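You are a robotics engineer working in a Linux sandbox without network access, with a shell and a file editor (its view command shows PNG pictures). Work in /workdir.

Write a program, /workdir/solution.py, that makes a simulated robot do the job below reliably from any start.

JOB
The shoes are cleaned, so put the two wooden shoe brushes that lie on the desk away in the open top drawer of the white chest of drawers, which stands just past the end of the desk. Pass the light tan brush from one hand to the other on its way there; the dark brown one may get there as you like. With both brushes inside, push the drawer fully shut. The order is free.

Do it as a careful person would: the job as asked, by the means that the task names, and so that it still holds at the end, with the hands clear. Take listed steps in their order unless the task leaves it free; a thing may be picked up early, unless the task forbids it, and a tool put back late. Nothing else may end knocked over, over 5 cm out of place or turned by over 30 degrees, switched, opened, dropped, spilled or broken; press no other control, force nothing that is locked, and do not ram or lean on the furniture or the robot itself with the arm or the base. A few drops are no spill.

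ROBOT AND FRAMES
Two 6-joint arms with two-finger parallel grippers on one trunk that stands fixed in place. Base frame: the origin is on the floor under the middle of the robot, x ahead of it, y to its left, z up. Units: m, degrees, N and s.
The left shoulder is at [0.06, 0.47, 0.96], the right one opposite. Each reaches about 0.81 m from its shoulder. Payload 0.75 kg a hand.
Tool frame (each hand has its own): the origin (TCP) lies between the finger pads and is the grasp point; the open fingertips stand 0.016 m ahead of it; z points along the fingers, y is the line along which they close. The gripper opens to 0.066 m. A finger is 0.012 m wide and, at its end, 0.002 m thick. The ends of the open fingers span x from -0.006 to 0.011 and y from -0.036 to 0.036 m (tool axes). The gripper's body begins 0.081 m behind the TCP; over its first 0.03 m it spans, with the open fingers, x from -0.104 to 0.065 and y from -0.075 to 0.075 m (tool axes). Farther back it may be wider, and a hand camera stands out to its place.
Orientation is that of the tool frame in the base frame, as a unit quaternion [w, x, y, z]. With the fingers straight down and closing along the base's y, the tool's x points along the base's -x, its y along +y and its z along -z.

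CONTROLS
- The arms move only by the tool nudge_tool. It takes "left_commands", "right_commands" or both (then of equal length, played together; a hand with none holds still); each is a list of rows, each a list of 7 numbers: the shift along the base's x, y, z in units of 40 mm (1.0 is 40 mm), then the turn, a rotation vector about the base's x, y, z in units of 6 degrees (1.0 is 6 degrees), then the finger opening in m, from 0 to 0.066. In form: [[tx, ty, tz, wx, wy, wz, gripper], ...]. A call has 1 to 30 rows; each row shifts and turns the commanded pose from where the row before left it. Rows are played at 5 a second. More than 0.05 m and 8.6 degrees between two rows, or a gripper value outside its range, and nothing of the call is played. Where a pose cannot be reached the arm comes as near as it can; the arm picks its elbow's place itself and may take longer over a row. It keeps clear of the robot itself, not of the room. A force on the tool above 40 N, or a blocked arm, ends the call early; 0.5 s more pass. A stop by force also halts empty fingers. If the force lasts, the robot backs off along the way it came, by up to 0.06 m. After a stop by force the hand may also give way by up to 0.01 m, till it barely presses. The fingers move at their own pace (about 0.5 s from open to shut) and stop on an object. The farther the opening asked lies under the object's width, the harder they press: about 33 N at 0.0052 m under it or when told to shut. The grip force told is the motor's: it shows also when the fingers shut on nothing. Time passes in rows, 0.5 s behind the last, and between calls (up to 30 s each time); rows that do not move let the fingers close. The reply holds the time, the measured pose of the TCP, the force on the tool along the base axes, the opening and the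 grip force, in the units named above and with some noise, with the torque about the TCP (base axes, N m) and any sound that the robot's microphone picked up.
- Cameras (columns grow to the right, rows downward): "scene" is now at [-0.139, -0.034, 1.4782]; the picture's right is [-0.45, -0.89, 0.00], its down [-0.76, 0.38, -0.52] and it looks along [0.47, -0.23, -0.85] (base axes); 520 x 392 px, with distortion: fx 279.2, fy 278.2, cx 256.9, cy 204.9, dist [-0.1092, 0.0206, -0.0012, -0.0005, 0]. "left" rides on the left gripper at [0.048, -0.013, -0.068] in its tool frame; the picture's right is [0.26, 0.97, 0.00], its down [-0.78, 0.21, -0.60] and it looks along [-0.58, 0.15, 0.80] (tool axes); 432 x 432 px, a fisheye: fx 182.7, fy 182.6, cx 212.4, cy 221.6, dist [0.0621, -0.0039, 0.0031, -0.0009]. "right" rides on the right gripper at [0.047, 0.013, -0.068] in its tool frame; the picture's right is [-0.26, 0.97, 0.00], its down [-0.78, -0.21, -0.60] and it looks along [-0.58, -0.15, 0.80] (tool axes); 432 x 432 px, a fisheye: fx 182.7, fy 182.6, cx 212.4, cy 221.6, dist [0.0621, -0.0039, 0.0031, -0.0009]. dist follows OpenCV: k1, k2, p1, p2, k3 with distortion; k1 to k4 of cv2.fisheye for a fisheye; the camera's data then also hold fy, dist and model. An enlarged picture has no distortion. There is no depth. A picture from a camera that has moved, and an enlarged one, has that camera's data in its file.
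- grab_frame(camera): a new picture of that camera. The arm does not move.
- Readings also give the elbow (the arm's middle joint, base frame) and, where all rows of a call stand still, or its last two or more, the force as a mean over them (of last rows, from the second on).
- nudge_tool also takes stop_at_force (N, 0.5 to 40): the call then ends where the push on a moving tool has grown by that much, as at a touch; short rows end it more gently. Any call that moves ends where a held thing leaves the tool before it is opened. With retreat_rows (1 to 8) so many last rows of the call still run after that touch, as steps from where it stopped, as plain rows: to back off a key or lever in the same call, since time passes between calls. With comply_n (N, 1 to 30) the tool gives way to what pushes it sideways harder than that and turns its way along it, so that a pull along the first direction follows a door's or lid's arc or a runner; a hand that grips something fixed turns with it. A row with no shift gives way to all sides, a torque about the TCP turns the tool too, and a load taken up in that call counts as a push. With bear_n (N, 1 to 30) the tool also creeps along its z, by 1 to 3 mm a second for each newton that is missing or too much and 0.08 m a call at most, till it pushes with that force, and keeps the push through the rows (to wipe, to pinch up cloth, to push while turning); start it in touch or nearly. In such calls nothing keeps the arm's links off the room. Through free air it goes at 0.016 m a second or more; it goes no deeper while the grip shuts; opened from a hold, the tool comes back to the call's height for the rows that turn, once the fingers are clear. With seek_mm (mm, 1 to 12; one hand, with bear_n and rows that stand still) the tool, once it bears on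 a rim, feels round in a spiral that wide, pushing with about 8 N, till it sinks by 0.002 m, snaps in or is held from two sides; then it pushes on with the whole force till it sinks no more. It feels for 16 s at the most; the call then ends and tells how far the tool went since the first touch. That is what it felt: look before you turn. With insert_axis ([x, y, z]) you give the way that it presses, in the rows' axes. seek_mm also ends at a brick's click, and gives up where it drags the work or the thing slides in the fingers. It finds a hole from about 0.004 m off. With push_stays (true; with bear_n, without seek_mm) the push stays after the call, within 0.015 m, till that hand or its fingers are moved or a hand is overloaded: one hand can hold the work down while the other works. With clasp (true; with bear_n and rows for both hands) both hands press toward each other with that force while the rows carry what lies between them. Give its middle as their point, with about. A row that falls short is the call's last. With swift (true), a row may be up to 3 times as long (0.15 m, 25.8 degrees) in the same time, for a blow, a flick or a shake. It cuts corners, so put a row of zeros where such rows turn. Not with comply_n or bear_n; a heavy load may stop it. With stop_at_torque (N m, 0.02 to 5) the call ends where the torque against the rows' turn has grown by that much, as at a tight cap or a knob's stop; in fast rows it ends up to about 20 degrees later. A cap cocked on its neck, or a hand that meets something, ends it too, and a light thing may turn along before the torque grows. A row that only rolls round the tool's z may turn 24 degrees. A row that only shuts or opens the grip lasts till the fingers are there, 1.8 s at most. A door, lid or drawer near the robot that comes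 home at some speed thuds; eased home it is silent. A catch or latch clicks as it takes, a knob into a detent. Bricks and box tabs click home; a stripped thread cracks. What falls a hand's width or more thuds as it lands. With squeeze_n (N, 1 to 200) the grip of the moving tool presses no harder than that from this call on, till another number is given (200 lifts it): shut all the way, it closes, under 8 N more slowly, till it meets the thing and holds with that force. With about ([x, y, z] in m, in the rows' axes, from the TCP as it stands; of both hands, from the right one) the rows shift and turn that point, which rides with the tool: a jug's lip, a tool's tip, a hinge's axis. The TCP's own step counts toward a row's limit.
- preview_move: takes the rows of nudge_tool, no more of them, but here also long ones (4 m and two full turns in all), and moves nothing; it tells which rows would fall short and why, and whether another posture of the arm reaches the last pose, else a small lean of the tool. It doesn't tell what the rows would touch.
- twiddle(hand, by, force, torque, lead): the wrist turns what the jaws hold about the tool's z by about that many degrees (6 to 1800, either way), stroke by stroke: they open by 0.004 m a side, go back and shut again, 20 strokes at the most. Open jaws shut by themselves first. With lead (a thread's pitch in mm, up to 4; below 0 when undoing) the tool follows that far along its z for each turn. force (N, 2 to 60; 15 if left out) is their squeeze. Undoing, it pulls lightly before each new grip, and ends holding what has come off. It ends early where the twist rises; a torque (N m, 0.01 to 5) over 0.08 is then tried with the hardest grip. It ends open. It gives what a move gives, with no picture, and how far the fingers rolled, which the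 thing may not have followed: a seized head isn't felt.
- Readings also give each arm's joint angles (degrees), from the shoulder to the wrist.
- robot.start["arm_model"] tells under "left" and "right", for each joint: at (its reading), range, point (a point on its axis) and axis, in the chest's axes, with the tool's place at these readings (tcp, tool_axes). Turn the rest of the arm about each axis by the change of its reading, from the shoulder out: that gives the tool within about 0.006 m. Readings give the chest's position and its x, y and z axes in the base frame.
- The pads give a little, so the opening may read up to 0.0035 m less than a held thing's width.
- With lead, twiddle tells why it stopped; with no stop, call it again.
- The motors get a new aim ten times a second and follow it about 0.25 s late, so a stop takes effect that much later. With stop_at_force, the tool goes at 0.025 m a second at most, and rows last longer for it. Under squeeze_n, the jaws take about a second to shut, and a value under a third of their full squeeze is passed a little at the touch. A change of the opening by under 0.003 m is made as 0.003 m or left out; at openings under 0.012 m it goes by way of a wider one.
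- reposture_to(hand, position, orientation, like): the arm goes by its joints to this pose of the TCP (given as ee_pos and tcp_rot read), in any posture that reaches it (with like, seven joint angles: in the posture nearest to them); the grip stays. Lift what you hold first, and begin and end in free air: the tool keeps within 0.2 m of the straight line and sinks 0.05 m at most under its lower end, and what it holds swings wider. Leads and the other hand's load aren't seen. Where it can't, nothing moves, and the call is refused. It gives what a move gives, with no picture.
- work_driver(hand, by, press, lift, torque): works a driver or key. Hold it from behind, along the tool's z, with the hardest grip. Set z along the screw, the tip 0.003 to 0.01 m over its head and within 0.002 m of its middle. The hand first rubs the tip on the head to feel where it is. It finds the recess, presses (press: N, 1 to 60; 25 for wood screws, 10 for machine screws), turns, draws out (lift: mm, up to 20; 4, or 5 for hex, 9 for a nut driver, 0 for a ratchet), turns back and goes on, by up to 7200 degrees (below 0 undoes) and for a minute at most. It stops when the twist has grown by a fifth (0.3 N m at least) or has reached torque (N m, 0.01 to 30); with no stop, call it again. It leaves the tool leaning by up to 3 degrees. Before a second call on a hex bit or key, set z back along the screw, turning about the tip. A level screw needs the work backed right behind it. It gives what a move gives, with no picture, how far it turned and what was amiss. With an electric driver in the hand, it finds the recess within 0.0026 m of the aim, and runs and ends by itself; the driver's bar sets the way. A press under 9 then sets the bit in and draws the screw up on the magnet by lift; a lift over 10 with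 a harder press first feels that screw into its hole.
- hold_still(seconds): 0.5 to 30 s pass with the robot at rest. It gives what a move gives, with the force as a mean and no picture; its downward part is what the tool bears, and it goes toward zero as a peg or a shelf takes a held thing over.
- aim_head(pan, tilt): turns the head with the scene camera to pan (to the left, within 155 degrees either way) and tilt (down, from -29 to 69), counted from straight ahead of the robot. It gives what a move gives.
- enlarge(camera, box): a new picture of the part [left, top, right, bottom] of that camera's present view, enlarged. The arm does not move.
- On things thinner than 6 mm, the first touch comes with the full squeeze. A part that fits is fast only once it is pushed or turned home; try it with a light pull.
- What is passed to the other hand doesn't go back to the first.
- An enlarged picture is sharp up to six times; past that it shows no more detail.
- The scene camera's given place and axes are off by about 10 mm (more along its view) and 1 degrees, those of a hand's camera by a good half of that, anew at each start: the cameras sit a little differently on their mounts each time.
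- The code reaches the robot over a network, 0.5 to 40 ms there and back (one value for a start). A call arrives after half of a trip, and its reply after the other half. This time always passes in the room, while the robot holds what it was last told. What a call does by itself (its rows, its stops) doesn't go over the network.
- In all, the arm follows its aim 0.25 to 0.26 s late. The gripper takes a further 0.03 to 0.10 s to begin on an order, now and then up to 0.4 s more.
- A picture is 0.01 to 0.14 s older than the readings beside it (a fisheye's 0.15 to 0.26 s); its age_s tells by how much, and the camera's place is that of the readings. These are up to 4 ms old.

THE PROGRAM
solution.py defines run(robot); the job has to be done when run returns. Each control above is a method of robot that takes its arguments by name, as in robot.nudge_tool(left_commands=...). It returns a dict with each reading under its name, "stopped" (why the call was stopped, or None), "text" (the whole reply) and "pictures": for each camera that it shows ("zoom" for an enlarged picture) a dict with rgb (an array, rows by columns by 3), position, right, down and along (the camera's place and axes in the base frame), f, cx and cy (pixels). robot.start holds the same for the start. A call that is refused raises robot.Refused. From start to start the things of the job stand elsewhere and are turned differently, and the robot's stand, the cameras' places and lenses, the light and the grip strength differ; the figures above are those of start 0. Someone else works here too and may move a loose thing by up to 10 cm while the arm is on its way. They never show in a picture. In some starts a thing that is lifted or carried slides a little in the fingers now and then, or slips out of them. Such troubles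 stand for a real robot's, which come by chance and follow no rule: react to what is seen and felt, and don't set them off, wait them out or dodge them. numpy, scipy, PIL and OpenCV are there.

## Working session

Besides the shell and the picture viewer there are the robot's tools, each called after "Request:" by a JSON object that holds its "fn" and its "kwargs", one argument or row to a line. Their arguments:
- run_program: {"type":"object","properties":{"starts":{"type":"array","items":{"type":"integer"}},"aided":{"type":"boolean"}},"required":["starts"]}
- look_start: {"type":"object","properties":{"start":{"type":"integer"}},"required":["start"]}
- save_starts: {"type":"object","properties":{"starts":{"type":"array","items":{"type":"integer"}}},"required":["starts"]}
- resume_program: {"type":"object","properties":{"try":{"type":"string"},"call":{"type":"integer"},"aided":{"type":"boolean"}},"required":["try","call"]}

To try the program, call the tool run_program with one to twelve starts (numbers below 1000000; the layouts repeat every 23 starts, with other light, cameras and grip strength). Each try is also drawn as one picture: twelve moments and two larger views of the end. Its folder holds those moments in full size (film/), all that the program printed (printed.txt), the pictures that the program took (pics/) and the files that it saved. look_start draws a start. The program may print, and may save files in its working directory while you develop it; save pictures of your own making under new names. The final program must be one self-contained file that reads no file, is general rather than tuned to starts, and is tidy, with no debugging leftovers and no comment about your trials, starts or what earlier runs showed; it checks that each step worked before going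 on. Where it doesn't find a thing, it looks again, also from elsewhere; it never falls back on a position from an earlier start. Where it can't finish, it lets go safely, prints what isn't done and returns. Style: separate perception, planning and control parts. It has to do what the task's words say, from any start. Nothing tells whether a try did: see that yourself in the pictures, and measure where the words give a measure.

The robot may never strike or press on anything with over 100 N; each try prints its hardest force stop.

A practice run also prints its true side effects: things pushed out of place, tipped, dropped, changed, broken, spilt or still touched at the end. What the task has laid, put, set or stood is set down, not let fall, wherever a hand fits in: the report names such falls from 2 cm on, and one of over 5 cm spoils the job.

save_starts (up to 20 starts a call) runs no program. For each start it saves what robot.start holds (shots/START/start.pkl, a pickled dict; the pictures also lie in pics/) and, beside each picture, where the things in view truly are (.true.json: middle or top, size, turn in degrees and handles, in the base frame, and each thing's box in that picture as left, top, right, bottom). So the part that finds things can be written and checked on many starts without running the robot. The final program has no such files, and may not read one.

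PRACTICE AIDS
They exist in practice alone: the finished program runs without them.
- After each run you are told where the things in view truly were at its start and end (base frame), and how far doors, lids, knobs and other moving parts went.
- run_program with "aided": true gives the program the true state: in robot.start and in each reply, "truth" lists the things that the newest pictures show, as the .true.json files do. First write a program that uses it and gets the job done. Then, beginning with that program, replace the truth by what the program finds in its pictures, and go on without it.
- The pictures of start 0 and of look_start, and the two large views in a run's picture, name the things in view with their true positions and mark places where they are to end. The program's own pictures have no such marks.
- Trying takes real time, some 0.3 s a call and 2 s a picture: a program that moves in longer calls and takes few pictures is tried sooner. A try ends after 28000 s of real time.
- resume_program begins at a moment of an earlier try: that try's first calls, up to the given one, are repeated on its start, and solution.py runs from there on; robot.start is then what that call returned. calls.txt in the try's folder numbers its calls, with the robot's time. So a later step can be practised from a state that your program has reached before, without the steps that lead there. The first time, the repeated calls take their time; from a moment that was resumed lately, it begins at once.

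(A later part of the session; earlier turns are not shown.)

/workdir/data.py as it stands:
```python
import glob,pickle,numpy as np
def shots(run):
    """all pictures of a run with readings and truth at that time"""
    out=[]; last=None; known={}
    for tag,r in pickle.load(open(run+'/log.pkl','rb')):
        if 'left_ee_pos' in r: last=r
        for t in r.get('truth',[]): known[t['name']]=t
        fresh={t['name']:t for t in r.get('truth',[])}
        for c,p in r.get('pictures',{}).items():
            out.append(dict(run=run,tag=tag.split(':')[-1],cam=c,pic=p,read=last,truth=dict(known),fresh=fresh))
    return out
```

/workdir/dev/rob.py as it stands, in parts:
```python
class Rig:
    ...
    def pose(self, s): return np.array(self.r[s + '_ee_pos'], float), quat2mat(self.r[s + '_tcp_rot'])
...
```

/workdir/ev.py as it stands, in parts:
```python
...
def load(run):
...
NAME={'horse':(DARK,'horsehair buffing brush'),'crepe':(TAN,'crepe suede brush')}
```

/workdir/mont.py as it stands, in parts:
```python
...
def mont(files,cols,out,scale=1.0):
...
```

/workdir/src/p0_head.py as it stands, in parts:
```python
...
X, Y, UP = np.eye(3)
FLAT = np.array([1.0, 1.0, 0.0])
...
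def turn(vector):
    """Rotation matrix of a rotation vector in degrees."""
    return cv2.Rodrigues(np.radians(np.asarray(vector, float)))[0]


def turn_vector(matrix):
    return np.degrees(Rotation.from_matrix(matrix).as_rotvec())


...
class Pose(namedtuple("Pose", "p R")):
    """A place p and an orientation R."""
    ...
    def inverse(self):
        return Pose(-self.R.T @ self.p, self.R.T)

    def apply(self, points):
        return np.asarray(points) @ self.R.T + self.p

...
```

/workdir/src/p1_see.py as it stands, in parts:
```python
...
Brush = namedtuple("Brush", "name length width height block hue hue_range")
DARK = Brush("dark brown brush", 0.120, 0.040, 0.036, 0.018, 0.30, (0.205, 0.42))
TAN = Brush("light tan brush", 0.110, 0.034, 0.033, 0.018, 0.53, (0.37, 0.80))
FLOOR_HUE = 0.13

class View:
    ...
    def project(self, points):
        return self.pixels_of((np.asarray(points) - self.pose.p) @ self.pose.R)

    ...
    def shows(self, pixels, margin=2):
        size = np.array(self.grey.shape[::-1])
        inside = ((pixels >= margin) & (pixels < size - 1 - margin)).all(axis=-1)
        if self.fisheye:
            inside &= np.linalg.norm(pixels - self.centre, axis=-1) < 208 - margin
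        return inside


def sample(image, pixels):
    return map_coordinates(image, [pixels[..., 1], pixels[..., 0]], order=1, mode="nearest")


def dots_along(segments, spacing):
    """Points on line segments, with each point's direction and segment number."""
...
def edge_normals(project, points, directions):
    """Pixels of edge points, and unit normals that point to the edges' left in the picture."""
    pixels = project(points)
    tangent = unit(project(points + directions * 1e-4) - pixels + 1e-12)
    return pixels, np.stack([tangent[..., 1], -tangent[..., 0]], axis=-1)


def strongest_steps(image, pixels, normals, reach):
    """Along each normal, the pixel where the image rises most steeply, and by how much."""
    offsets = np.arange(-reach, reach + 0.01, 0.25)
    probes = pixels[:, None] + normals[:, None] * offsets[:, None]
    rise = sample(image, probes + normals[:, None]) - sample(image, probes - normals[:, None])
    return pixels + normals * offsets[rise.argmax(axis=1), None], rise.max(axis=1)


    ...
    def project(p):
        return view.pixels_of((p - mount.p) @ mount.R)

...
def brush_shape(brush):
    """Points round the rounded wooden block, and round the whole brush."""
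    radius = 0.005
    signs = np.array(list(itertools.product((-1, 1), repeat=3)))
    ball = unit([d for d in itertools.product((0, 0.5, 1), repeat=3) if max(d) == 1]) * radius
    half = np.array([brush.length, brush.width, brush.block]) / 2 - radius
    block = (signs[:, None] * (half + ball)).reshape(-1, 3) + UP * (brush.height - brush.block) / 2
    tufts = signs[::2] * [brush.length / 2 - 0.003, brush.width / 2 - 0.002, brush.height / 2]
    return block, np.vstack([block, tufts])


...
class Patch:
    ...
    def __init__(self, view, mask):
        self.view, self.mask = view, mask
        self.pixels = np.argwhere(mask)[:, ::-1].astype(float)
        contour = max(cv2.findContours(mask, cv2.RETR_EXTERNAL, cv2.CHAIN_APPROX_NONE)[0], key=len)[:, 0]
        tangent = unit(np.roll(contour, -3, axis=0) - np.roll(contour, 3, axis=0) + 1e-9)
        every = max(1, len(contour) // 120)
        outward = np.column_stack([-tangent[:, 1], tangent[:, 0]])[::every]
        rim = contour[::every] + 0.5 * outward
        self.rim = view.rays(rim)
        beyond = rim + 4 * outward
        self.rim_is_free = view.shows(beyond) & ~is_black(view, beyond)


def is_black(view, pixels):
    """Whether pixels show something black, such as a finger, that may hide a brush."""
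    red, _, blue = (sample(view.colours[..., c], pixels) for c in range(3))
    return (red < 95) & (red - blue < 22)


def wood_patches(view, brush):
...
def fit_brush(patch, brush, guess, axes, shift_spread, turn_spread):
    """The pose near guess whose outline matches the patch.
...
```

View /workdir/v/b.png

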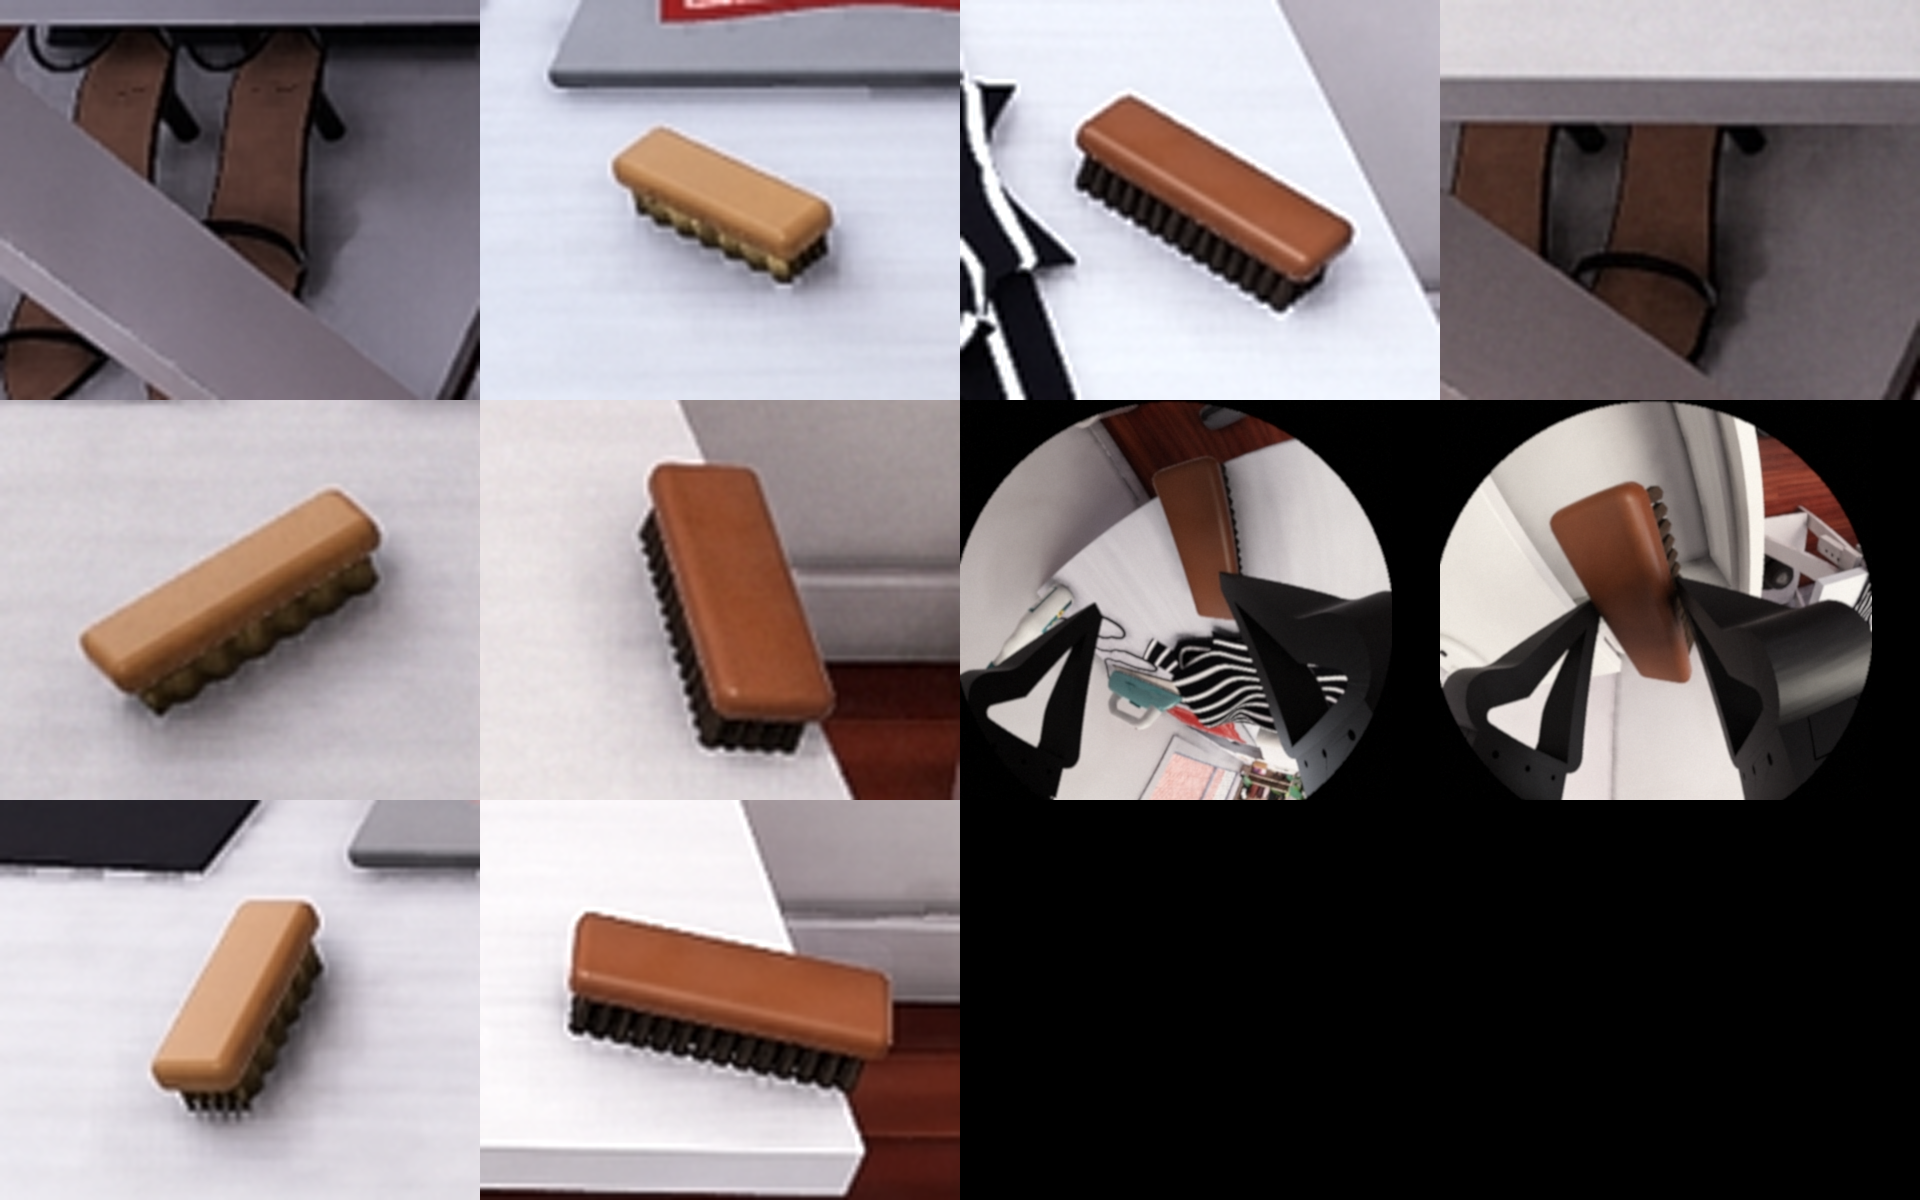

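```bash
cd /workdir && sed -i 's/^    radius = 0.005$/    radius = ROUNDING/; s/rim = contour\[::every\] + 0.5 \* outward/rim = contour[::every] + RIM * outward/' src/p1_see.py && sed -i 's/^FLOOR_HUE = 0.13/FLOOR_HUE = 0.13\nROUNDING = 0.005\nRIM = 0.5/' src/p1_see.py && cat > t.py <<'E'
import ev
from ev import *
D={'horse':[],'crepe':[]}
for run in sorted(glob.glob('runs/009*')):
    S=load(run); k=0
    for s in S:
        tag=s['tag']
        if tag=='desk' and s['cam']=='zoom': key=['crepe','horse'][k]; k+=1
        elif tag.split('_')[0] in('survey','look','hover'): key=tag.split('_')[1]
        else: continue
        D[key].append(s)
for key in D:
    b,n=NAME[key]
    for rim in (0.5,1.0):
        ev.RIM=rim; PP=[]
        for s in D[key]:
            t=s['truth'][n]; u=s['view'].project(t['centre'])
            PP.append(min(wood_patches(s['view'],b),key=lambda p:np.linalg.norm(p.pixels.mean(0)-u)))
        for blk in (0.012,0.014,0.016):
          for rad in (0.004,0.005,0.006):
            ev.ROUNDING=rad; bb=b._replace(block=blk); C=[];Z={}
            for s,p in zip(D[key],PP):
                t=s['truth'][n]; f=fit_brush(p,bb,Pose(np.array(t['centre']),turn(UP*t['yaw'])),np.eye(3),(1,1,0.008),(3,3,360))
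                C.append(f.cost); Z.setdefault(s['tag'].split('_')[0],[]).append((f.pose.p[2]-t['centre'][2])*1000)
            print(key,rim,blk,rad,'cost %.2f'%np.mean(C),{k:(round(float(np.mean(v)),1),round(float(np.std(v)),1)) for k,v in Z.items()})
E
python3 t.py
```

```text
horse 0.5 0.012 0.004 cost 4.55 {'desk': (-4.3, 2.4), 'survey': (-9.8, 5.8), 'hover': (-4.1, 3.2), 'look': (-5.2, 6.1)}
horse 0.5 0.012 0.005 cost 4.17 {'desk': (-3.8, 2.5), 'survey': (-8.4, 5.8), 'hover': (-3.2, 3.2), 'look': (-4.0, 5.9)}
horse 0.5 0.012 0.006 cost 3.88 {'desk': (-3.1, 2.5), 'survey': (-7.0, 5.9), 'hover': (-2.3, 3.3), 'look': (-2.8, 5.8)}
horse 0.5 0.014 0.004 cost 4.80 {'desk': (-4.9, 2.2), 'survey': (-10.4, 5.8), 'hover': (-4.2, 3.2), 'look': (-5.6, 6.2)}
horse 0.5 0.014 0.005 cost 4.39 {'desk': (-4.4, 2.4), 'survey': (-9.0, 5.7), 'hover': (-3.3, 3.2), 'look': (-4.4, 6.1)}
horse 0.5 0.014 0.006 cost 4.06 {'desk': (-3.7, 2.5), 'survey': (-7.6, 5.8), 'hover': (-2.3, 3.3), 'look': (-3.2, 6.0)}
horse 0.5 0.016 0.004 cost 5.09 {'desk': (-5.3, 2.0), 'survey': (-11.0, 5.8), 'hover': (-4.2, 3.2), 'look': (-6.0, 6.2)}
horse 0.5 0.016 0.005 cost 4.66 {'desk': (-5.0, 2.3), 'survey': (-9.7, 5.7), 'hover': (-3.3, 3.3), 'look': (-4.8, 6.2)}
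horse 0.5 0.016 0.006 cost 4.29 {'desk': (-4.4, 2.5), 'survey': (-8.2, 5.7), 'hover': (-2.4, 3.3), 'look': (-3.6, 6.1)}
horse 1.0 0.012 0.004 cost 3.74 {'desk': (-3.0, 2.2), 'survey': (-6.7, 5.3), 'hover': (-3.0, 3.0), 'look': (-3.2, 5.7)}
horse 1.0 0.012 0.005 cost 3.46 {'desk': (-2.4, 2.1), 'survey': (-5.3, 5.3), 'hover': (-2.1, 3.0), 'look': (-2.0, 5.6)}
horse 1.0 0.012 0.006 cost 3.26 {'desk': (-1.7, 2.0), 'survey': (-4.0, 5.3), 'hover': (-1.2, 3.1), 'look': (-0.7, 5.5)}
horse 1.0 0.014 0.004 cost 3.90 {'desk': (-3.6, 2.2), 'survey': (-7.2, 5.2), 'hover': (-3.0, 3.0), 'look': (-3.5, 5.8)}
horse 1.0 0.014 0.005 cost 3.59 {'desk': (-3.0, 2.2), 'survey': (-5.9, 5.3), 'hover': (-2.1, 3.1), 'look': (-2.4, 5.7)}
horse 1.0 0.014 0.006 cost 3.36 {'desk': (-2.2, 2.2), 'survey': (-4.5, 5.3), 'hover': (-1.2, 3.1), 'look': (-1.1, 5.6)}
horse 1.0 0.016 0.004 cost 4.11 {'desk': (-4.3, 2.0), 'survey': (-7.9, 5.1), 'hover': (-3.0, 3.0), 'look': (-3.8, 5.8)}
horse 1.0 0.016 0.005 cost 3.76 {'desk': (-3.6, 2.2), 'survey': (-6.5, 5.2), 'hover': (-2.1, 3.1), 'look': (-2.7, 5.8)}
horse 1.0 0.016 0.006 cost 3.49 {'desk': (-2.9, 2.3), 'survey': (-5.1, 5.2), 'hover': (-1.2, 3.1), 'look': (-1.5, 5.7)}
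crepe 0.5 0.012 0.004 cost 1.26 {'desk': (-1.9, 1.5), 'survey': (-6.4, 3.8), 'look': (-4.9, 2.4), 'hover': (-5.9, 5.4)}
crepe 0.5 0.012 0.005 cost 1.02 {'desk': (-1.4, 1.5), 'survey': (-5.1, 3.7), 'look': (-3.9, 2.3), 'hover': (-5.1, 5.4)}
crepe 0.5 0.012 0.006 cost 0.85 {'desk': (-0.9, 1.5), 'survey': (-3.8, 3.6), 'look': (-2.9, 2.2), 'hover': (-4.2, 5.4)}
crepe 0.5 0.014 0.004 cost 1.40 {'desk': (-2.3, 1.5), 'survey': (-6.9, 4.0), 'look': (-5.1, 2.5), 'hover': (-6.0, 5.5)}
crepe 0.5 0.014 0.005 cost 1.12 {'desk': (-1.9, 1.6), 'survey': (-5.6, 3.8), 'look': (-4.1, 2.3), 'hover': (-5.2, 5.5)}
crepe 0.5 0.014 0.006 cost 0.91 {'desk': (-1.3, 1.6), 'survey': (-4.2, 3.8), 'look': (-3.1, 2.2), 'hover': (-4.3, 5.5)}
crepe 0.5 0.016 0.004 cost 1.62 {'desk': (-2.9, 1.6), 'survey': (-7.4, 4.2), 'look': (-5.2, 2.6), 'hover': (-6.2, 5.4)}
crepe 0.5 0.016 0.005 cost 1.29 {'desk': (-2.4, 1.7), 'survey': (-6.1, 4.0), 'look': (-4.2, 2.4), 'hover': (-5.3, 5.5)}
crepe 0.5 0.016 0.006 cost 1.03 {'desk': (-1.8, 1.7), 'survey': (-4.7, 3.9), 'look': (-3.2, 2.2), 'hover': (-4.4, 5.5)}
crepe 1.0 0.012 0.004 cost 1.04 {'desk': (-1.0, 1.5), 'survey': (-3.5, 3.0), 'look': (-2.9, 2.1), 'hover': (-4.7, 5.4)}
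crepe 1.0 0.012 0.005 cost 0.88 {'desk': (-0.6, 1.5), 'survey': (-2.4, 2.9), 'look': (-2.0, 2.0), 'hover': (-3.9, 5.4)}
crepe 1.0 0.012 0.006 cost 0.77 {'desk': (-0.2, 1.5), 'survey': (-1.2, 2.9), 'look': (-1.1, 1.9), 'hover': (-3.0, 5.4)}
crepe 1.0 0.014 0.004 cost 1.12 {'desk': (-1.5, 1.7), 'survey': (-3.9, 3.2), 'look': (-3.1, 2.1), 'hover': (-4.8, 5.5)}
crepe 1.0 0.014 0.005 cost 0.93 {'desk': (-0.9, 1.7), 'survey': (-2.6, 3.1), 'look': (-2.1, 2.0), 'hover': (-4.0, 5.5)}
crepe 1.0 0.014 0.006 cost 0.80 {'desk': (-0.4, 1.6), 'survey': (-1.4, 3.0), 'look': (-1.1, 2.0), 'hover': (-3.1, 5.4)}
crepe 1.0 0.016 0.004 cost 1.26 {'desk': (-2.0, 1.8), 'survey': (-4.4, 3.4), 'look': (-3.2, 2.2), 'hover': (-5.0, 5.5)}
crepe 1.0 0.016 0.005 cost 1.02 {'desk': (-1.4, 1.8), 'survey': (-3.0, 3.3), 'look': (-2.3, 2.1), 'hover': (-4.1, 5.5)}
crepe 1.0 0.016 0.006 cost 0.86 {'desk': (-0.8, 1.8), 'survey': (-1.7, 3.2), 'look': (-1.3, 2.0), 'hover': (-3.2, 5.4)}
```

```bash
cd /workdir && cat > t.py <<'E'
from ev import *
ims=[]
for run in ('runs/009_start0','runs/009_start19','runs/009_start8','runs/009_start12'):
    S=load(run)
    for tag in ('chest0','chest1','chest2','above_horse'):
        s=[s for s in S if s['tag']==tag][0]; ims.append(s['view'].rgb[...,::-1])
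mont(ims,4,'v/a.png',1.1)
ims=[]
for run in sorted(glob.glob('runs/009*')):
    ims+=[s['pic']['rgb'][...,::-1] for s in shots(run) if s['tag']=='chest' and s['cam']=='scene']
mont(ims,4,'v/b.png',0.95)
E
python3 t.py
```

```text
(no output)
```

View /workdir/v/a.png

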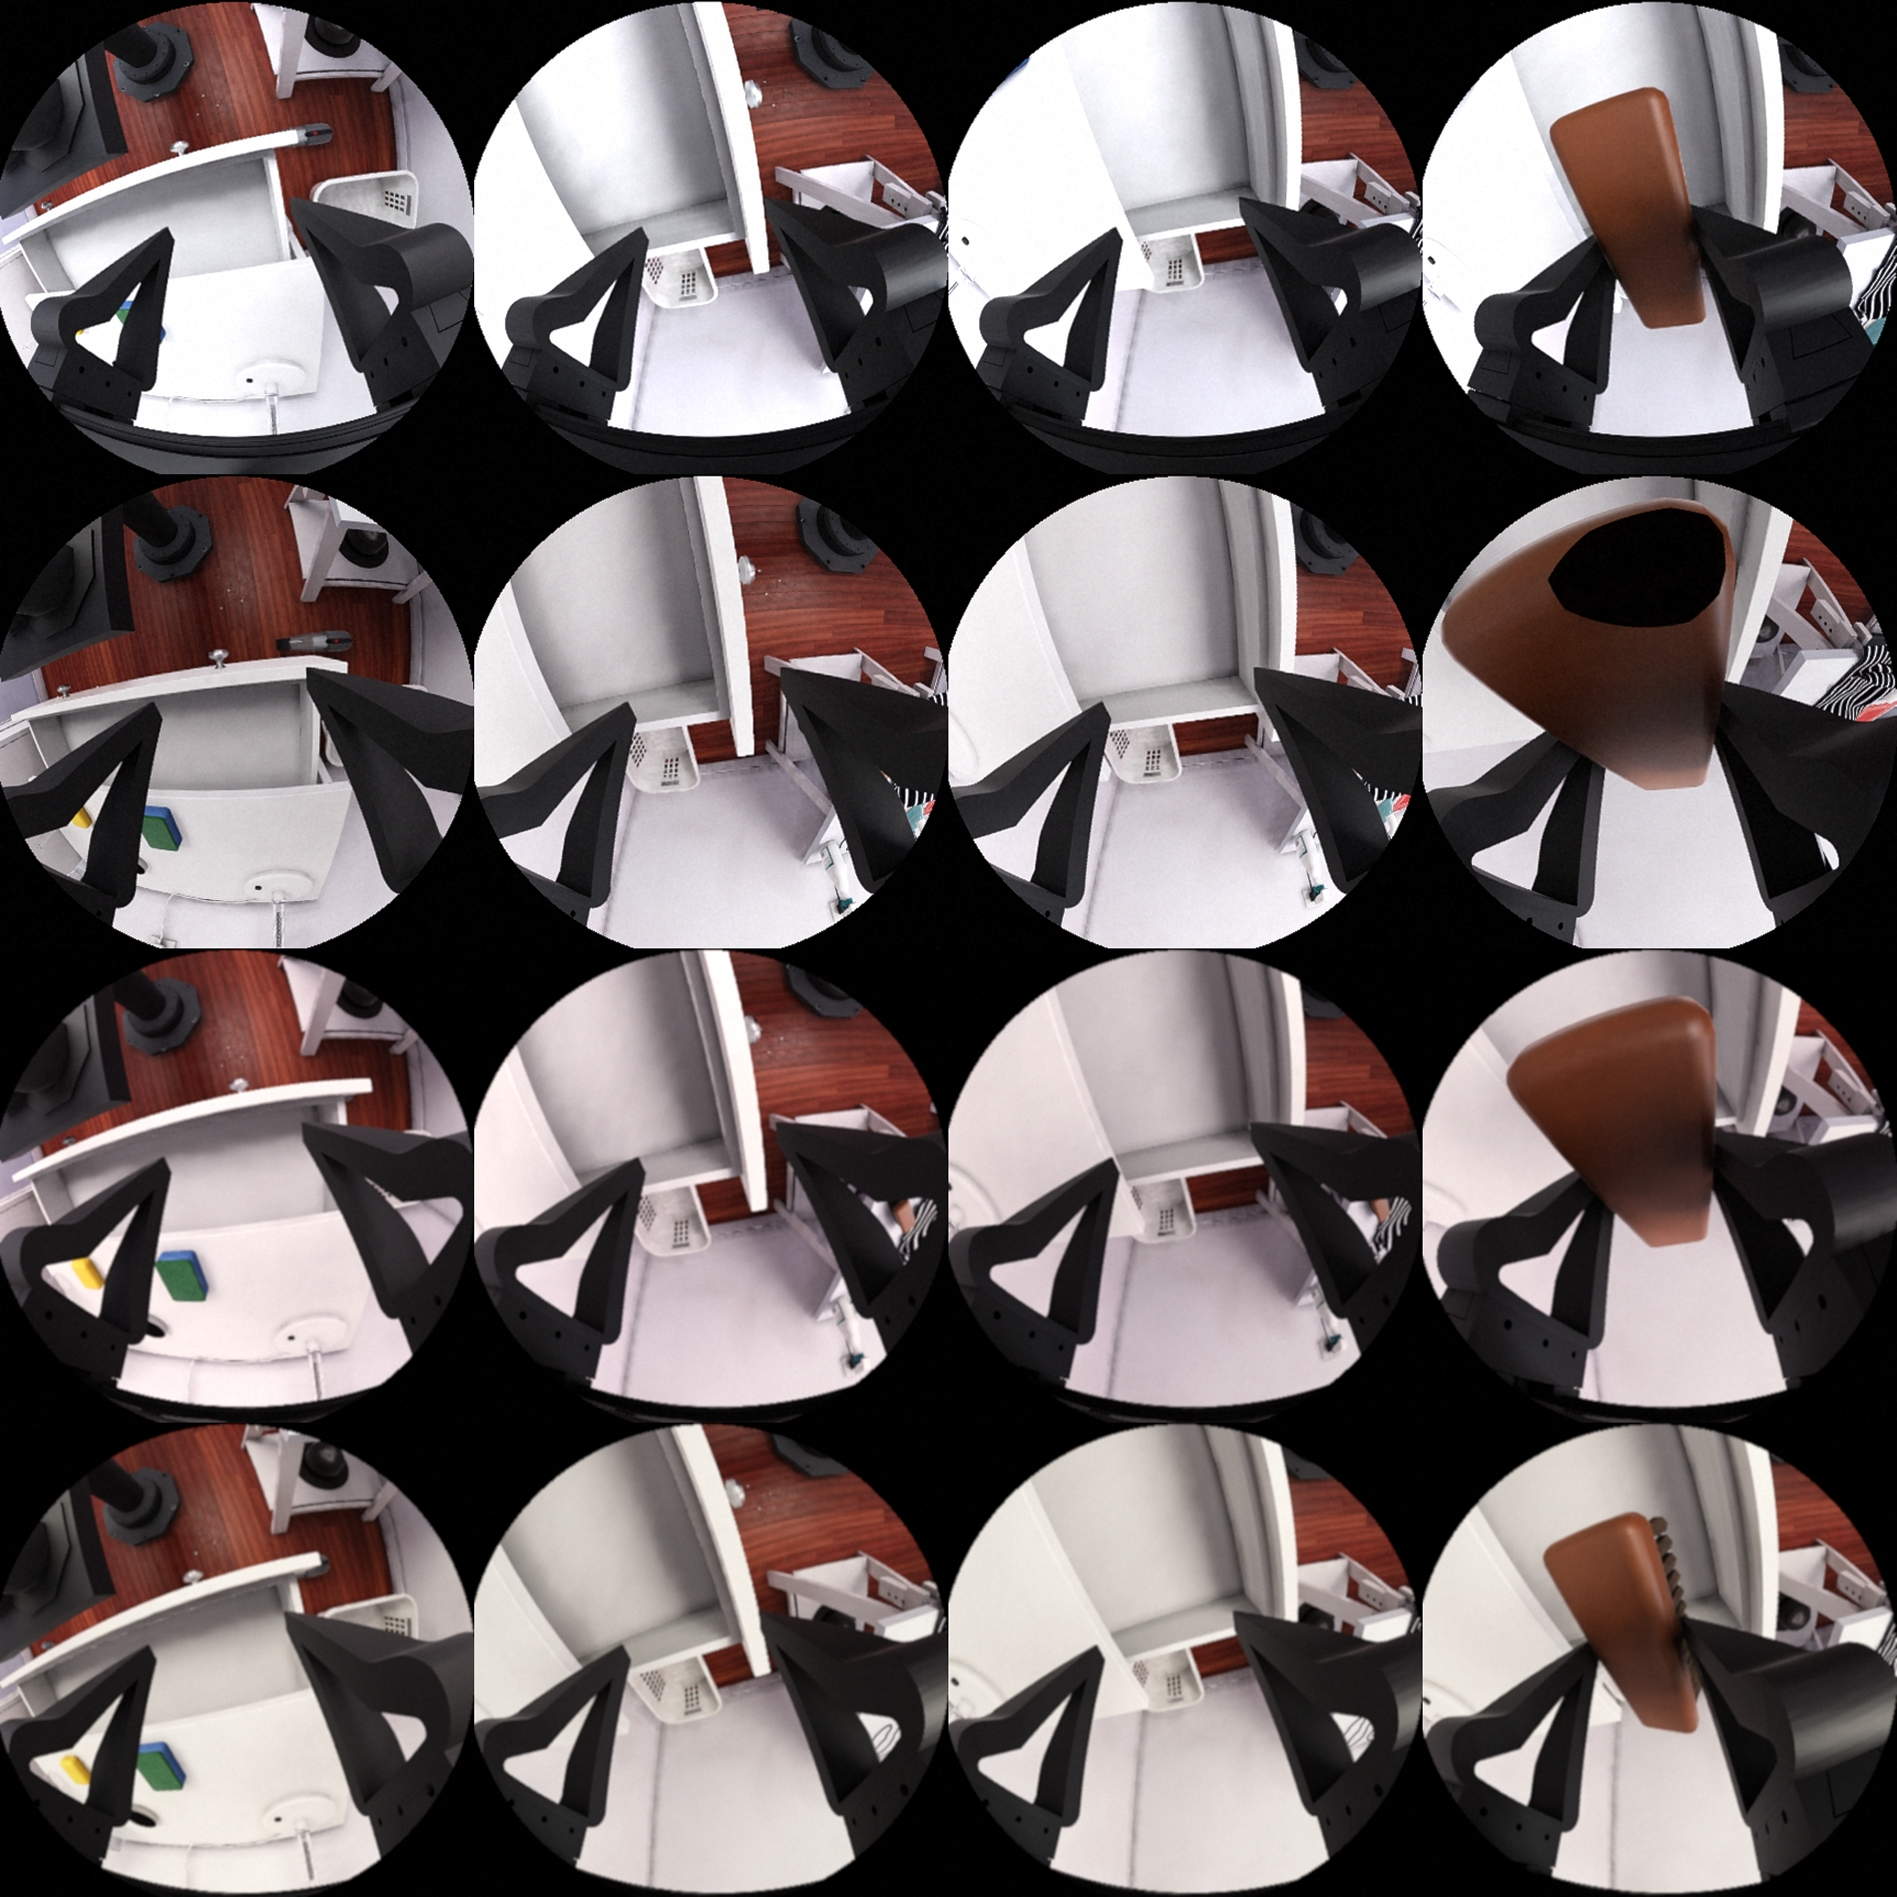

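View /workdir/v/b.png

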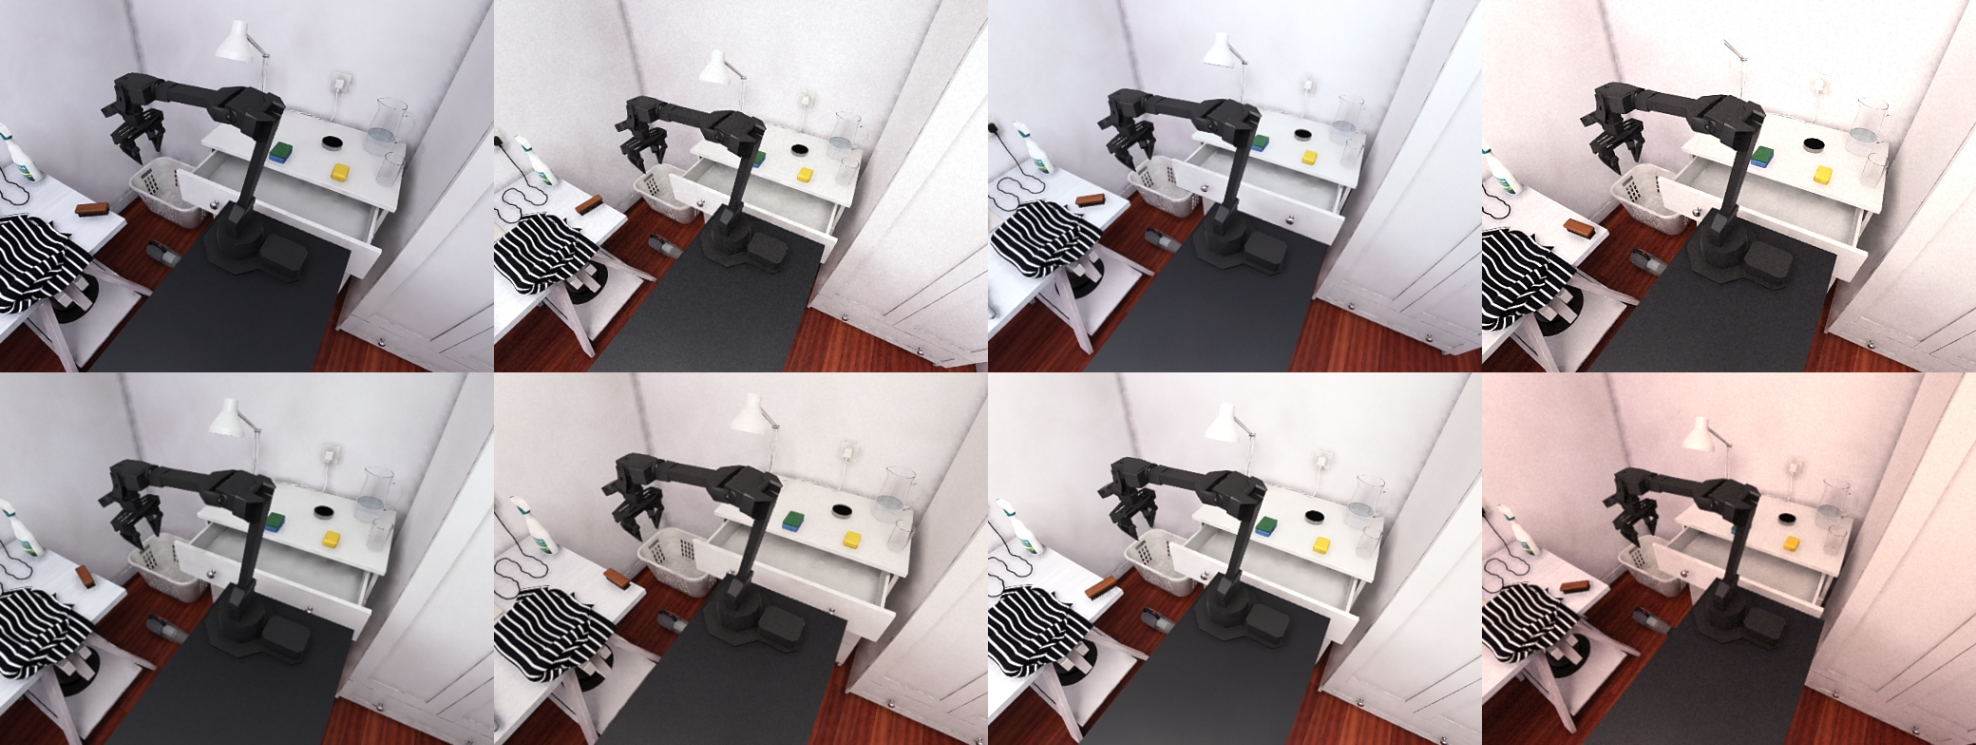

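```bash
cd /workdir && python3 - <<'E'
s=open('src/p1_see.py').read()
s=s.replace("0.036, 0.018, 0.30","0.036, 0.014, 0.30").replace("0.033, 0.018, 0.53","0.033, 0.014, 0.53").replace("ROUNDING = 0.005\nRIM = 0.5\n","").replace("radius = ROUNDING","radius = 0.006").replace("RIM * outward","1.2 * outward")
s+='''

# ---- the chest of drawers ---------------------------------------------------
# Its frame lies on the floor under the middle of the shut drawer's face, and y
# is the way the drawer opens.
FRONT_HALF, FRONT_THICK, FRONT_LOW, FRONT_TOP = 0.389, 0.018, 0.666, 0.820
BOX_HALF, BOX_WALL, BOX_FLOOR, BOX_TOP = 0.3435, 0.013, 0.692, 0.795
TOP_HALF, TOP_EDGE, TOP_LOW, TOP_Z = 0.404, 0.010, 0.828, 0.846

Chest = namedtuple("Chest", "pose opening quality")


def chest_edges(eye, opening):
    """Edges of the carcass and of the drawer (as if shut), each with its bright face on its left."""
    def top_face(x0, x1, y0, y1, z):
        corners = [(x0, y0, z), (x1, y0, z), (x1, y1, z), (x0, y1, z)]
        return list(zip(corners, corners[1:] + corners[:1]))

    carcass = top_face(-TOP_HALF, TOP_HALF, -0.15, TOP_EDGE, TOP_Z)[1:]
    drawer = top_face(-FRONT_HALF, FRONT_HALF, -FRONT_THICK, 0, FRONT_TOP)
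    if eye[1] > 0.1:
        carcass.append(((TOP_HALF, TOP_EDGE, TOP_LOW), (-TOP_HALF, TOP_EDGE, TOP_LOW)))
    if eye[1] > opening + 0.03:
        corners = [(FRONT_HALF, 0, FRONT_TOP), (FRONT_HALF, 0, FRONT_LOW),
                   (-FRONT_HALF, 0, FRONT_LOW), (-FRONT_HALF, 0, FRONT_TOP)]
        drawer += zip(corners, corners[1:])
    for x in (BOX_HALF, -BOX_HALF - BOX_WALL):
        drawer += top_face(x, x + BOX_WALL, 0.02 - opening, -0.045, BOX_TOP)[1::2]
    return carcass, drawer


def evenly_seen(view, pose, segments):
    """Points of the segments that lie a few pixels apart in the view, with their directions."""
    points, directions, _ = dots_along(segments, 0.002)
    pixels = view.project(pose.apply(points))
    walked = np.cumsum(np.minimum(np.linalg.norm(np.diff(pixels, axis=0, prepend=pixels[:1]), axis=1), 5))
    keep = (np.diff(walked // 5, prepend=-1) > 0) & view.shows(pixels, -40)
    return points[keep], directions[keep]


def edge_scores(view, image, pose, edges, shifts):
    """How well the edges match the image when they are moved by each of the shifts."""
    points, directions = pose.apply(edges[0]), edges[1] @ pose.R.T
    _, normals = edge_normals(view.project, points, directions)
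    pixels = view.project(points + shifts[..., None, :] @ pose.R.T)
    rise = sample(image, pixels + 2 * normals) - sample(image, pixels - 2 * normals)
    weights = np.where(np.abs(edges[1][:, 0]) > 0.5, 1.0, 2.0)
    return (np.tanh(rise / 0.06) * view.shows(pixels)) @ weights


def search_chest(view, guess, reach, opening_reach, step):
    """The best match of the chest's edges on a grid of places, turns and openings."""
    image = cv2.GaussianBlur(np.log(view.grey + 60), (0, 0), 1.5)
    carcass, drawer = chest_edges(guess.pose.inverse().apply(view.pose.p), guess.opening)
    pulled = guess.pose @ Pose(Y * guess.opening, np.eye(3))
    carcass, drawer = evenly_seen(view, guess.pose, carcass), evenly_seen(view, pulled, drawer)
    offsets = np.arange(-round(reach / step), round(reach / step) + 1) * step
    shifts = offsets[:, None, None] * X + offsets[None, :, None] * Y
    allowed = np.abs(offsets[:, None] - offsets[None, :]) <= opening_reach + 1e-6
    pivot = view.pose.p if view.fisheye else pulled.p
    best = None
    for yaw in (-6, -4, -2, 0, 2, 4, 6):
        swing = Pose(pivot - turn(UP * yaw) @ pivot, turn(UP * yaw))
        scores = (edge_scores(view, image, swing @ guess.pose, carcass, shifts)[:, :, None]
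                  + edge_scores(view, image, swing @ pulled, drawer, shifts)[:, None, :])
        i, j, k = np.unravel_index(np.where(allowed, scores, -np.inf).argmax(), scores.shape)
        if best is None or scores[i, j, k] > best.quality:
            best = Chest(swing @ guess.pose @ Pose(shifts[i, j], np.eye(3)),
                         guess.opening + offsets[k] - offsets[j], scores[i, j, k])
    return best


def fit_chest(view, guess, tilt_spread):
    """Refine a chest that is already within a few pixels; quality is the share of edges found."""
    image = cv2.GaussianBlur(np.log(view.grey + 60), (0, 0), 0.8)
    carcass, drawer = chest_edges(guess.pose.inverse().apply(view.pose.p), guess.opening)
    carcass = evenly_seen(view, guess.pose, carcass)
    drawer = evenly_seen(view, guess.pose @ Pose(Y * guess.opening, np.eye(3)), drawer)
    points, directions = (np.vstack(pair) for pair in zip(carcass, drawer))
    slides = (np.arange(len(points)) >= len(carcass[0]))[:, None] * Y
    spread = np.array([0.05, 0.05, 0.005, tilt_spread, tilt_spread, 4, 0.02])

    def chest_at(x):
        shift, swing, pull = np.split(x * spread, [3, 6])
        moved = Pose(view.pose.p + shift - turn(swing) @ view.pose.p, turn(swing))
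        return Chest(moved @ guess.pose, guess.opening + pull[0], 0)

    def project(p, x):
        chest = chest_at(x)
        return view.project(chest.pose.apply(p + slides * chest.opening))

    x = np.zeros(7)
    for reach in (6, 4, 2.5, 2.5):
        pixels, normals = edge_normals(lambda p: project(p, x), points, directions)
        found, rise = strongest_steps(image, pixels, normals, reach)
        open_to_view = view.shows(pixels, 6) & ~is_black(view, pixels + 2 * normals)
        weight = open_to_view * np.clip((rise - 0.01) / 0.03, 0, 1) * ~is_black(view, found - 3 * normals)

        def misses(x):
            return ((project(points, x) - found) * normals).sum(axis=1)

        def residuals(x):
            miss = misses(x) / (0.4 * reach)
            return np.append(0.7 * weight * np.sign(miss) * np.sqrt(np.log1p(miss**2)), x)

        x = least_squares(residuals, x, max_nfev=10).x
    matched = open_to_view & (rise > 0.015) & (np.abs(misses(x)) < 1.5)
    return chest_at(x)._replace(quality=matched.sum() / max(open_to_view.sum(), 60))
'''
open('src/p1_see.py','w').write(s)
s=open('ev.py').read()
s+='''
def draw_chest(view,ch,im=None,sc=1):
    if im is None: im=cv2.resize(view.rgb[...,::-1],None,fx=sc,fy=sc,interpolation=cv2.INTER_CUBIC)
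    c,d=chest_edges(ch.pose.inverse().apply(view.pose.p),ch.opening)
    for seg,pose,col in((c,ch.pose,(255,0,0)),(d,ch.pose@Pose(Y*ch.opening,np.eye(3)),(0,160,0))):
        for u in view.project(pose.apply(evenly_seen(view,pose,seg)[0])): cv2.circle(im,tuple(np.round(((u+.5)*sc-.5)*16).astype(int)),14,col,-1,cv2.LINE_AA,4)
    return im
def true_chest(s):
    t=s['truth']['top chest drawer']; o=[x for x in s['truth'].values() if 'now' in x and 'top chest' in x['name']]
    return t,o
'''
open('ev.py','w').write(s)
E
cat > t.py <<'E'
from ev import *
ims=[]
for run in sorted(glob.glob('runs/009*')):
    S=load(run); st=pickle.load(open(run+'/log.pkl','rb'))[0][1]
    t=[t for t in st['truth'] if t['name']=='top chest drawer'][0]; T=np.array([t['centre'][0],t['handles'][0][1]-0.22,0])
    ch=None
    for s in S:
        if not(s['tag'] in('chest','chest0','chest1','chest2','placed_horse','above_horse','both') and s['cam']!='zoom'): continue
        v=s['view']; t0=time.time(); now=[x['now'] for x in s['truth'].values() if 'now' in x and 'top' in x['name']][0]
        if s['cam']=='scene': g=search_chest(v,Chest(Pose(np.array([0.1,-0.88,0]),np.eye(3)),0.2,0),0.2,0.1,0.008); ch=f=fit_chest(v,g,1.0)
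        else: g=search_chest(v,ch._replace(opening=now,pose=Pose(ch.pose.p*FLAT,np.eye(3))),0.05,0.02,0.004); f=fit_chest(v,g,3.0)
        ref=np.array([0.27,now,0.82]); fr=np.array([0.27,f.opening,0.82])
        print(run[9:],s['tag'],((f.pose.apply(fr)-T-ref)*1000).round(1),'open',round((f.opening-now)*1000,1),turn_vector(f.pose.R).round(1),'q %.2f %.0f t %.2f'%(f.quality,g.quality,time.time()-t0))
        if s['tag'] in('chest','chest0','chest1','chest2'): ims.append(draw_chest(v,f))
mont(ims[:16],4,'v/a.png',0.95); mont(ims[16:],4,'v/b.png',0.95)
E
python3 t.py
```

```text
start0 chest [ -2.2 -18.4  12.9] open -5.9 [-0.3 -0.7 -1. ] q 0.76 227 t 0.91
start0 chest0 [3.6 5.2 2.5] open -10.9 [ 3.7 -0.4 -0.9] q 0.82 234 t 0.32
start0 chest1 [-10.2  -1.5  16.7] open -18.5 [ 2.5  0.2 -1.4] q 0.81 173 t 0.28
start0 chest2 [1.6 2.7 4.6] open -2.7 [ 1.8 -0.1 -1.3] q 0.72 170 t 0.27
start0 above_horse [57.4  1.7  0.6] open -14.7 [-1.1 -0.1 -1.5] q 0.72 141 t 0.30
start0 placed_horse [1.5 1.2 3.8] open -2.6 [ 1.6  0.1 -1.6] q 0.77 186 t 0.29
start0 both [0.4 0.8 5.6] open -13.0 [ 1.8 -0.3 -1.3] q 0.68 172 t 0.29
start12 chest [11.6 -2.1 -4.8] open -4.5 [ 0.5 -0.2 -0.4] q 0.80 200 t 0.94
start12 chest0 [-17.4  -3.9   2.4] open -4.7 [-1.8  1.9  2.6] q 0.81 194 t 0.35
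start12 chest1 [-12.2  -6.    3.3] open -3.6 [-1.1  2.6  3. ] q 0.74 189 t 0.30
start12 chest2 [-17.6  -3.7  -3.1] open -0.9 [-1.5  3.   2.8] q 0.84 177 t 0.29
start12 above_horse [40.8  2.3 -7.2] open 0.7 [-0.9  3.   3.1] q 0.73 107 t 0.30
start12 placed_horse [-17.2  -0.8  -2.8] open -2.0 [-1.4  2.8  3.3] q 0.95 178 t 0.29
start12 both [-20.8  -0.1  -4.9] open -2.3 [-1.3  3.1  2.9] q 0.83 189 t 0.30
start14 chest [11.6 -7.1  0.8] open -5.9 [ 0.3 -0.3  1. ] q 0.70 220 t 0.74
start14 chest0 [ 9.6 -0.6  4. ] open -22.1 [ 1.9  0.8 -0.7] q 0.69 204 t 0.37
start14 chest1 [-1.9 -3.8  3.1] open -5.1 [ 0.9 -1.2  0.1] q 0.74 194 t 0.28
start14 chest2 [ 1.9 -2.2  1.7] open 0.6 [ 1.2 -1.   0.2] q 0.97 194 t 0.35
start14 above_horse [-0.5 -4.3  1.7] open -2.5 [-0.5 -1.1 -0.1] q 0.77 122 t 0.36
start14 placed_horse [ 0.1 -3.9  1.7] open 0.6 [ 0.3 -1.  -0.1] q 0.98 170 t 0.29
start16 chest [-15.5   1.8  -2.2] open -3.0 [0.1 0.3 0.6] q 0.76 238 t 0.85
start16 chest0 [-10.4   2.3   6.3] open 1.5 [2.9 2.3 0.4] q 0.90 247 t 0.31
start16 chest1 [-7.9 -1.5  1.1] open -0.1 [-0.3  2.7  0.7] q 0.97 200 t 0.28
start16 chest2 [-10.6   0.5  -0.9] open -0.0 [-0.3  3.   0.4] q 0.89 192 t 0.27
start16 above_horse [-56.8   2.9  -2.4] open 8.5 [0.4 2.1 0. ] q 0.74 125 t 0.29
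start16 placed_horse [-9.4  0.9 -0.6] open -0.9 [-0.6  3.   0.5] q 0.95 205 t 0.28
start16 both [-11.5   2.1  -4.8] open -0.0 [-0.5  3.1  0.4] q 0.89 205 t 0.28
start19 chest [-13.4  -1.4 -18.7] open -3.2 [1.2 0.5 0.4] q 0.79 189 t 0.95
start19 chest0 [  0.5 -12.3  -2.8] open 4.2 [-6.5 -2.5 -5.8] q 0.68 211 t 0.33
start19 chest1 [  0.3 -18.2  13.4] open -10.1 [ 0.7 -4.3 -5.9] q 0.95 203 t 0.28
start19 chest2 [ 17.6 -21.6   1.2] open -0.8 [-2.1 -4.  -6.1] q 0.98 197 t 0.27
start19 above_horse [  3.5 -21.4   4.6] open 10.5 [-0.8 -2.7 -7.2] q 0.63 111 t 0.24
start19 placed_horse [  9.  -21.5   3.7] open 6.0 [-0.2 -2.2 -7.1] q 0.97 213 t 0.23
start29 chest [ -7.2 -34.6  -0.7] open -1.4 [-0.   0.1 -0.8] q 0.79 244 t 0.77
start29 chest0 [-3.4 14.1  1.1] open 16.2 [ 3.7  1.2 -0.7] q 0.72 254 t 0.31
start29 chest1 [-0.5  4.3  2.4] open -1.1 [ 1.6  0.9 -1.1] q 0.97 191 t 0.26
start29 chest2 [1.8 6.7 4.4] open 0.8 [ 2.   0.9 -1.1] q 0.98 192 t 0.30
start29 above_horse [15.7  6.1  2.4] open -1.6 [ 0.7  0.8 -1.1] q 0.79 119 t 0.39
start29 placed_horse [1.2 5.1 4.2] open -0.4 [ 1.6  0.8 -1.3] q 0.98 196 t 0.32
start29 both [1.4 5.3 4.2] open -0.7 [ 1.8  0.6 -1.1] q 0.97 205 t 0.29
start32 chest [ 12.4 -35.2  -1.8] open -1.7 [ 0.4 -0.5 -1.4] q 0.81 238 t 0.80
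start32 chest0 [7.6 9.5 2.1] open -9.4 [ 3.3 -0.4 -3.3] q 0.82 238 t 0.32
start32 chest1 [-9.2 -4.7 24.5] open -15.6 [ 6.3  0.5 -3.9] q 0.84 181 t 0.30
start32 chest2 [10.   3.6  4.9] open -7.1 [ 1.8  0.2 -3.8] q 0.96 173 t 0.27
start32 above_horse [54.9 -2.9  6. ] open -0.6 [ 1.5  0.2 -4. ] q 0.60 115 t 0.30
start32 placed_horse [8.5 0.2 5. ] open 1.8 [ 1.7  0.2 -4.2] q 0.96 181 t 0.29
start32 both [ 8.4 -2.7  6.5] open -0.5 [ 1.7 -0.1 -3.8] q 0.76 172 t 0.30
start8 chest [-15.  -22.8 -14.4] open -4.3 [ 0.8  0.5 -1.1] q 0.81 186 t 0.74
start8 chest0 [-49.7 -11.1   5. ] open -14.2 [-0.3 -0.6 -3. ] q 0.67 208 t 0.36
start8 chest1 [-0.4 -7.1  3. ] open -2.9 [-0.1 -0.9 -2.9] q 0.94 196 t 0.27
start8 chest2 [ 6.1 -8.5  1. ] open -0.1 [-0.2 -0.6 -2.9] q 0.93 197 t 0.27
start8 above_horse [ 0.2 -8.5  3.8] open 17.4 [ 0.7 -1.3 -3.8] q 0.55 103 t 0.24
start8 placed_horse [ 0.4 -8.5  3.7] open -0.8 [-0.  -0.2 -3. ] q 0.97 187 t 0.24
start8 both [  1.7 -14.5   3.7] open -2.7 [-0.5 -0.7 -2.9] q 0.94 214 t 0.28
```

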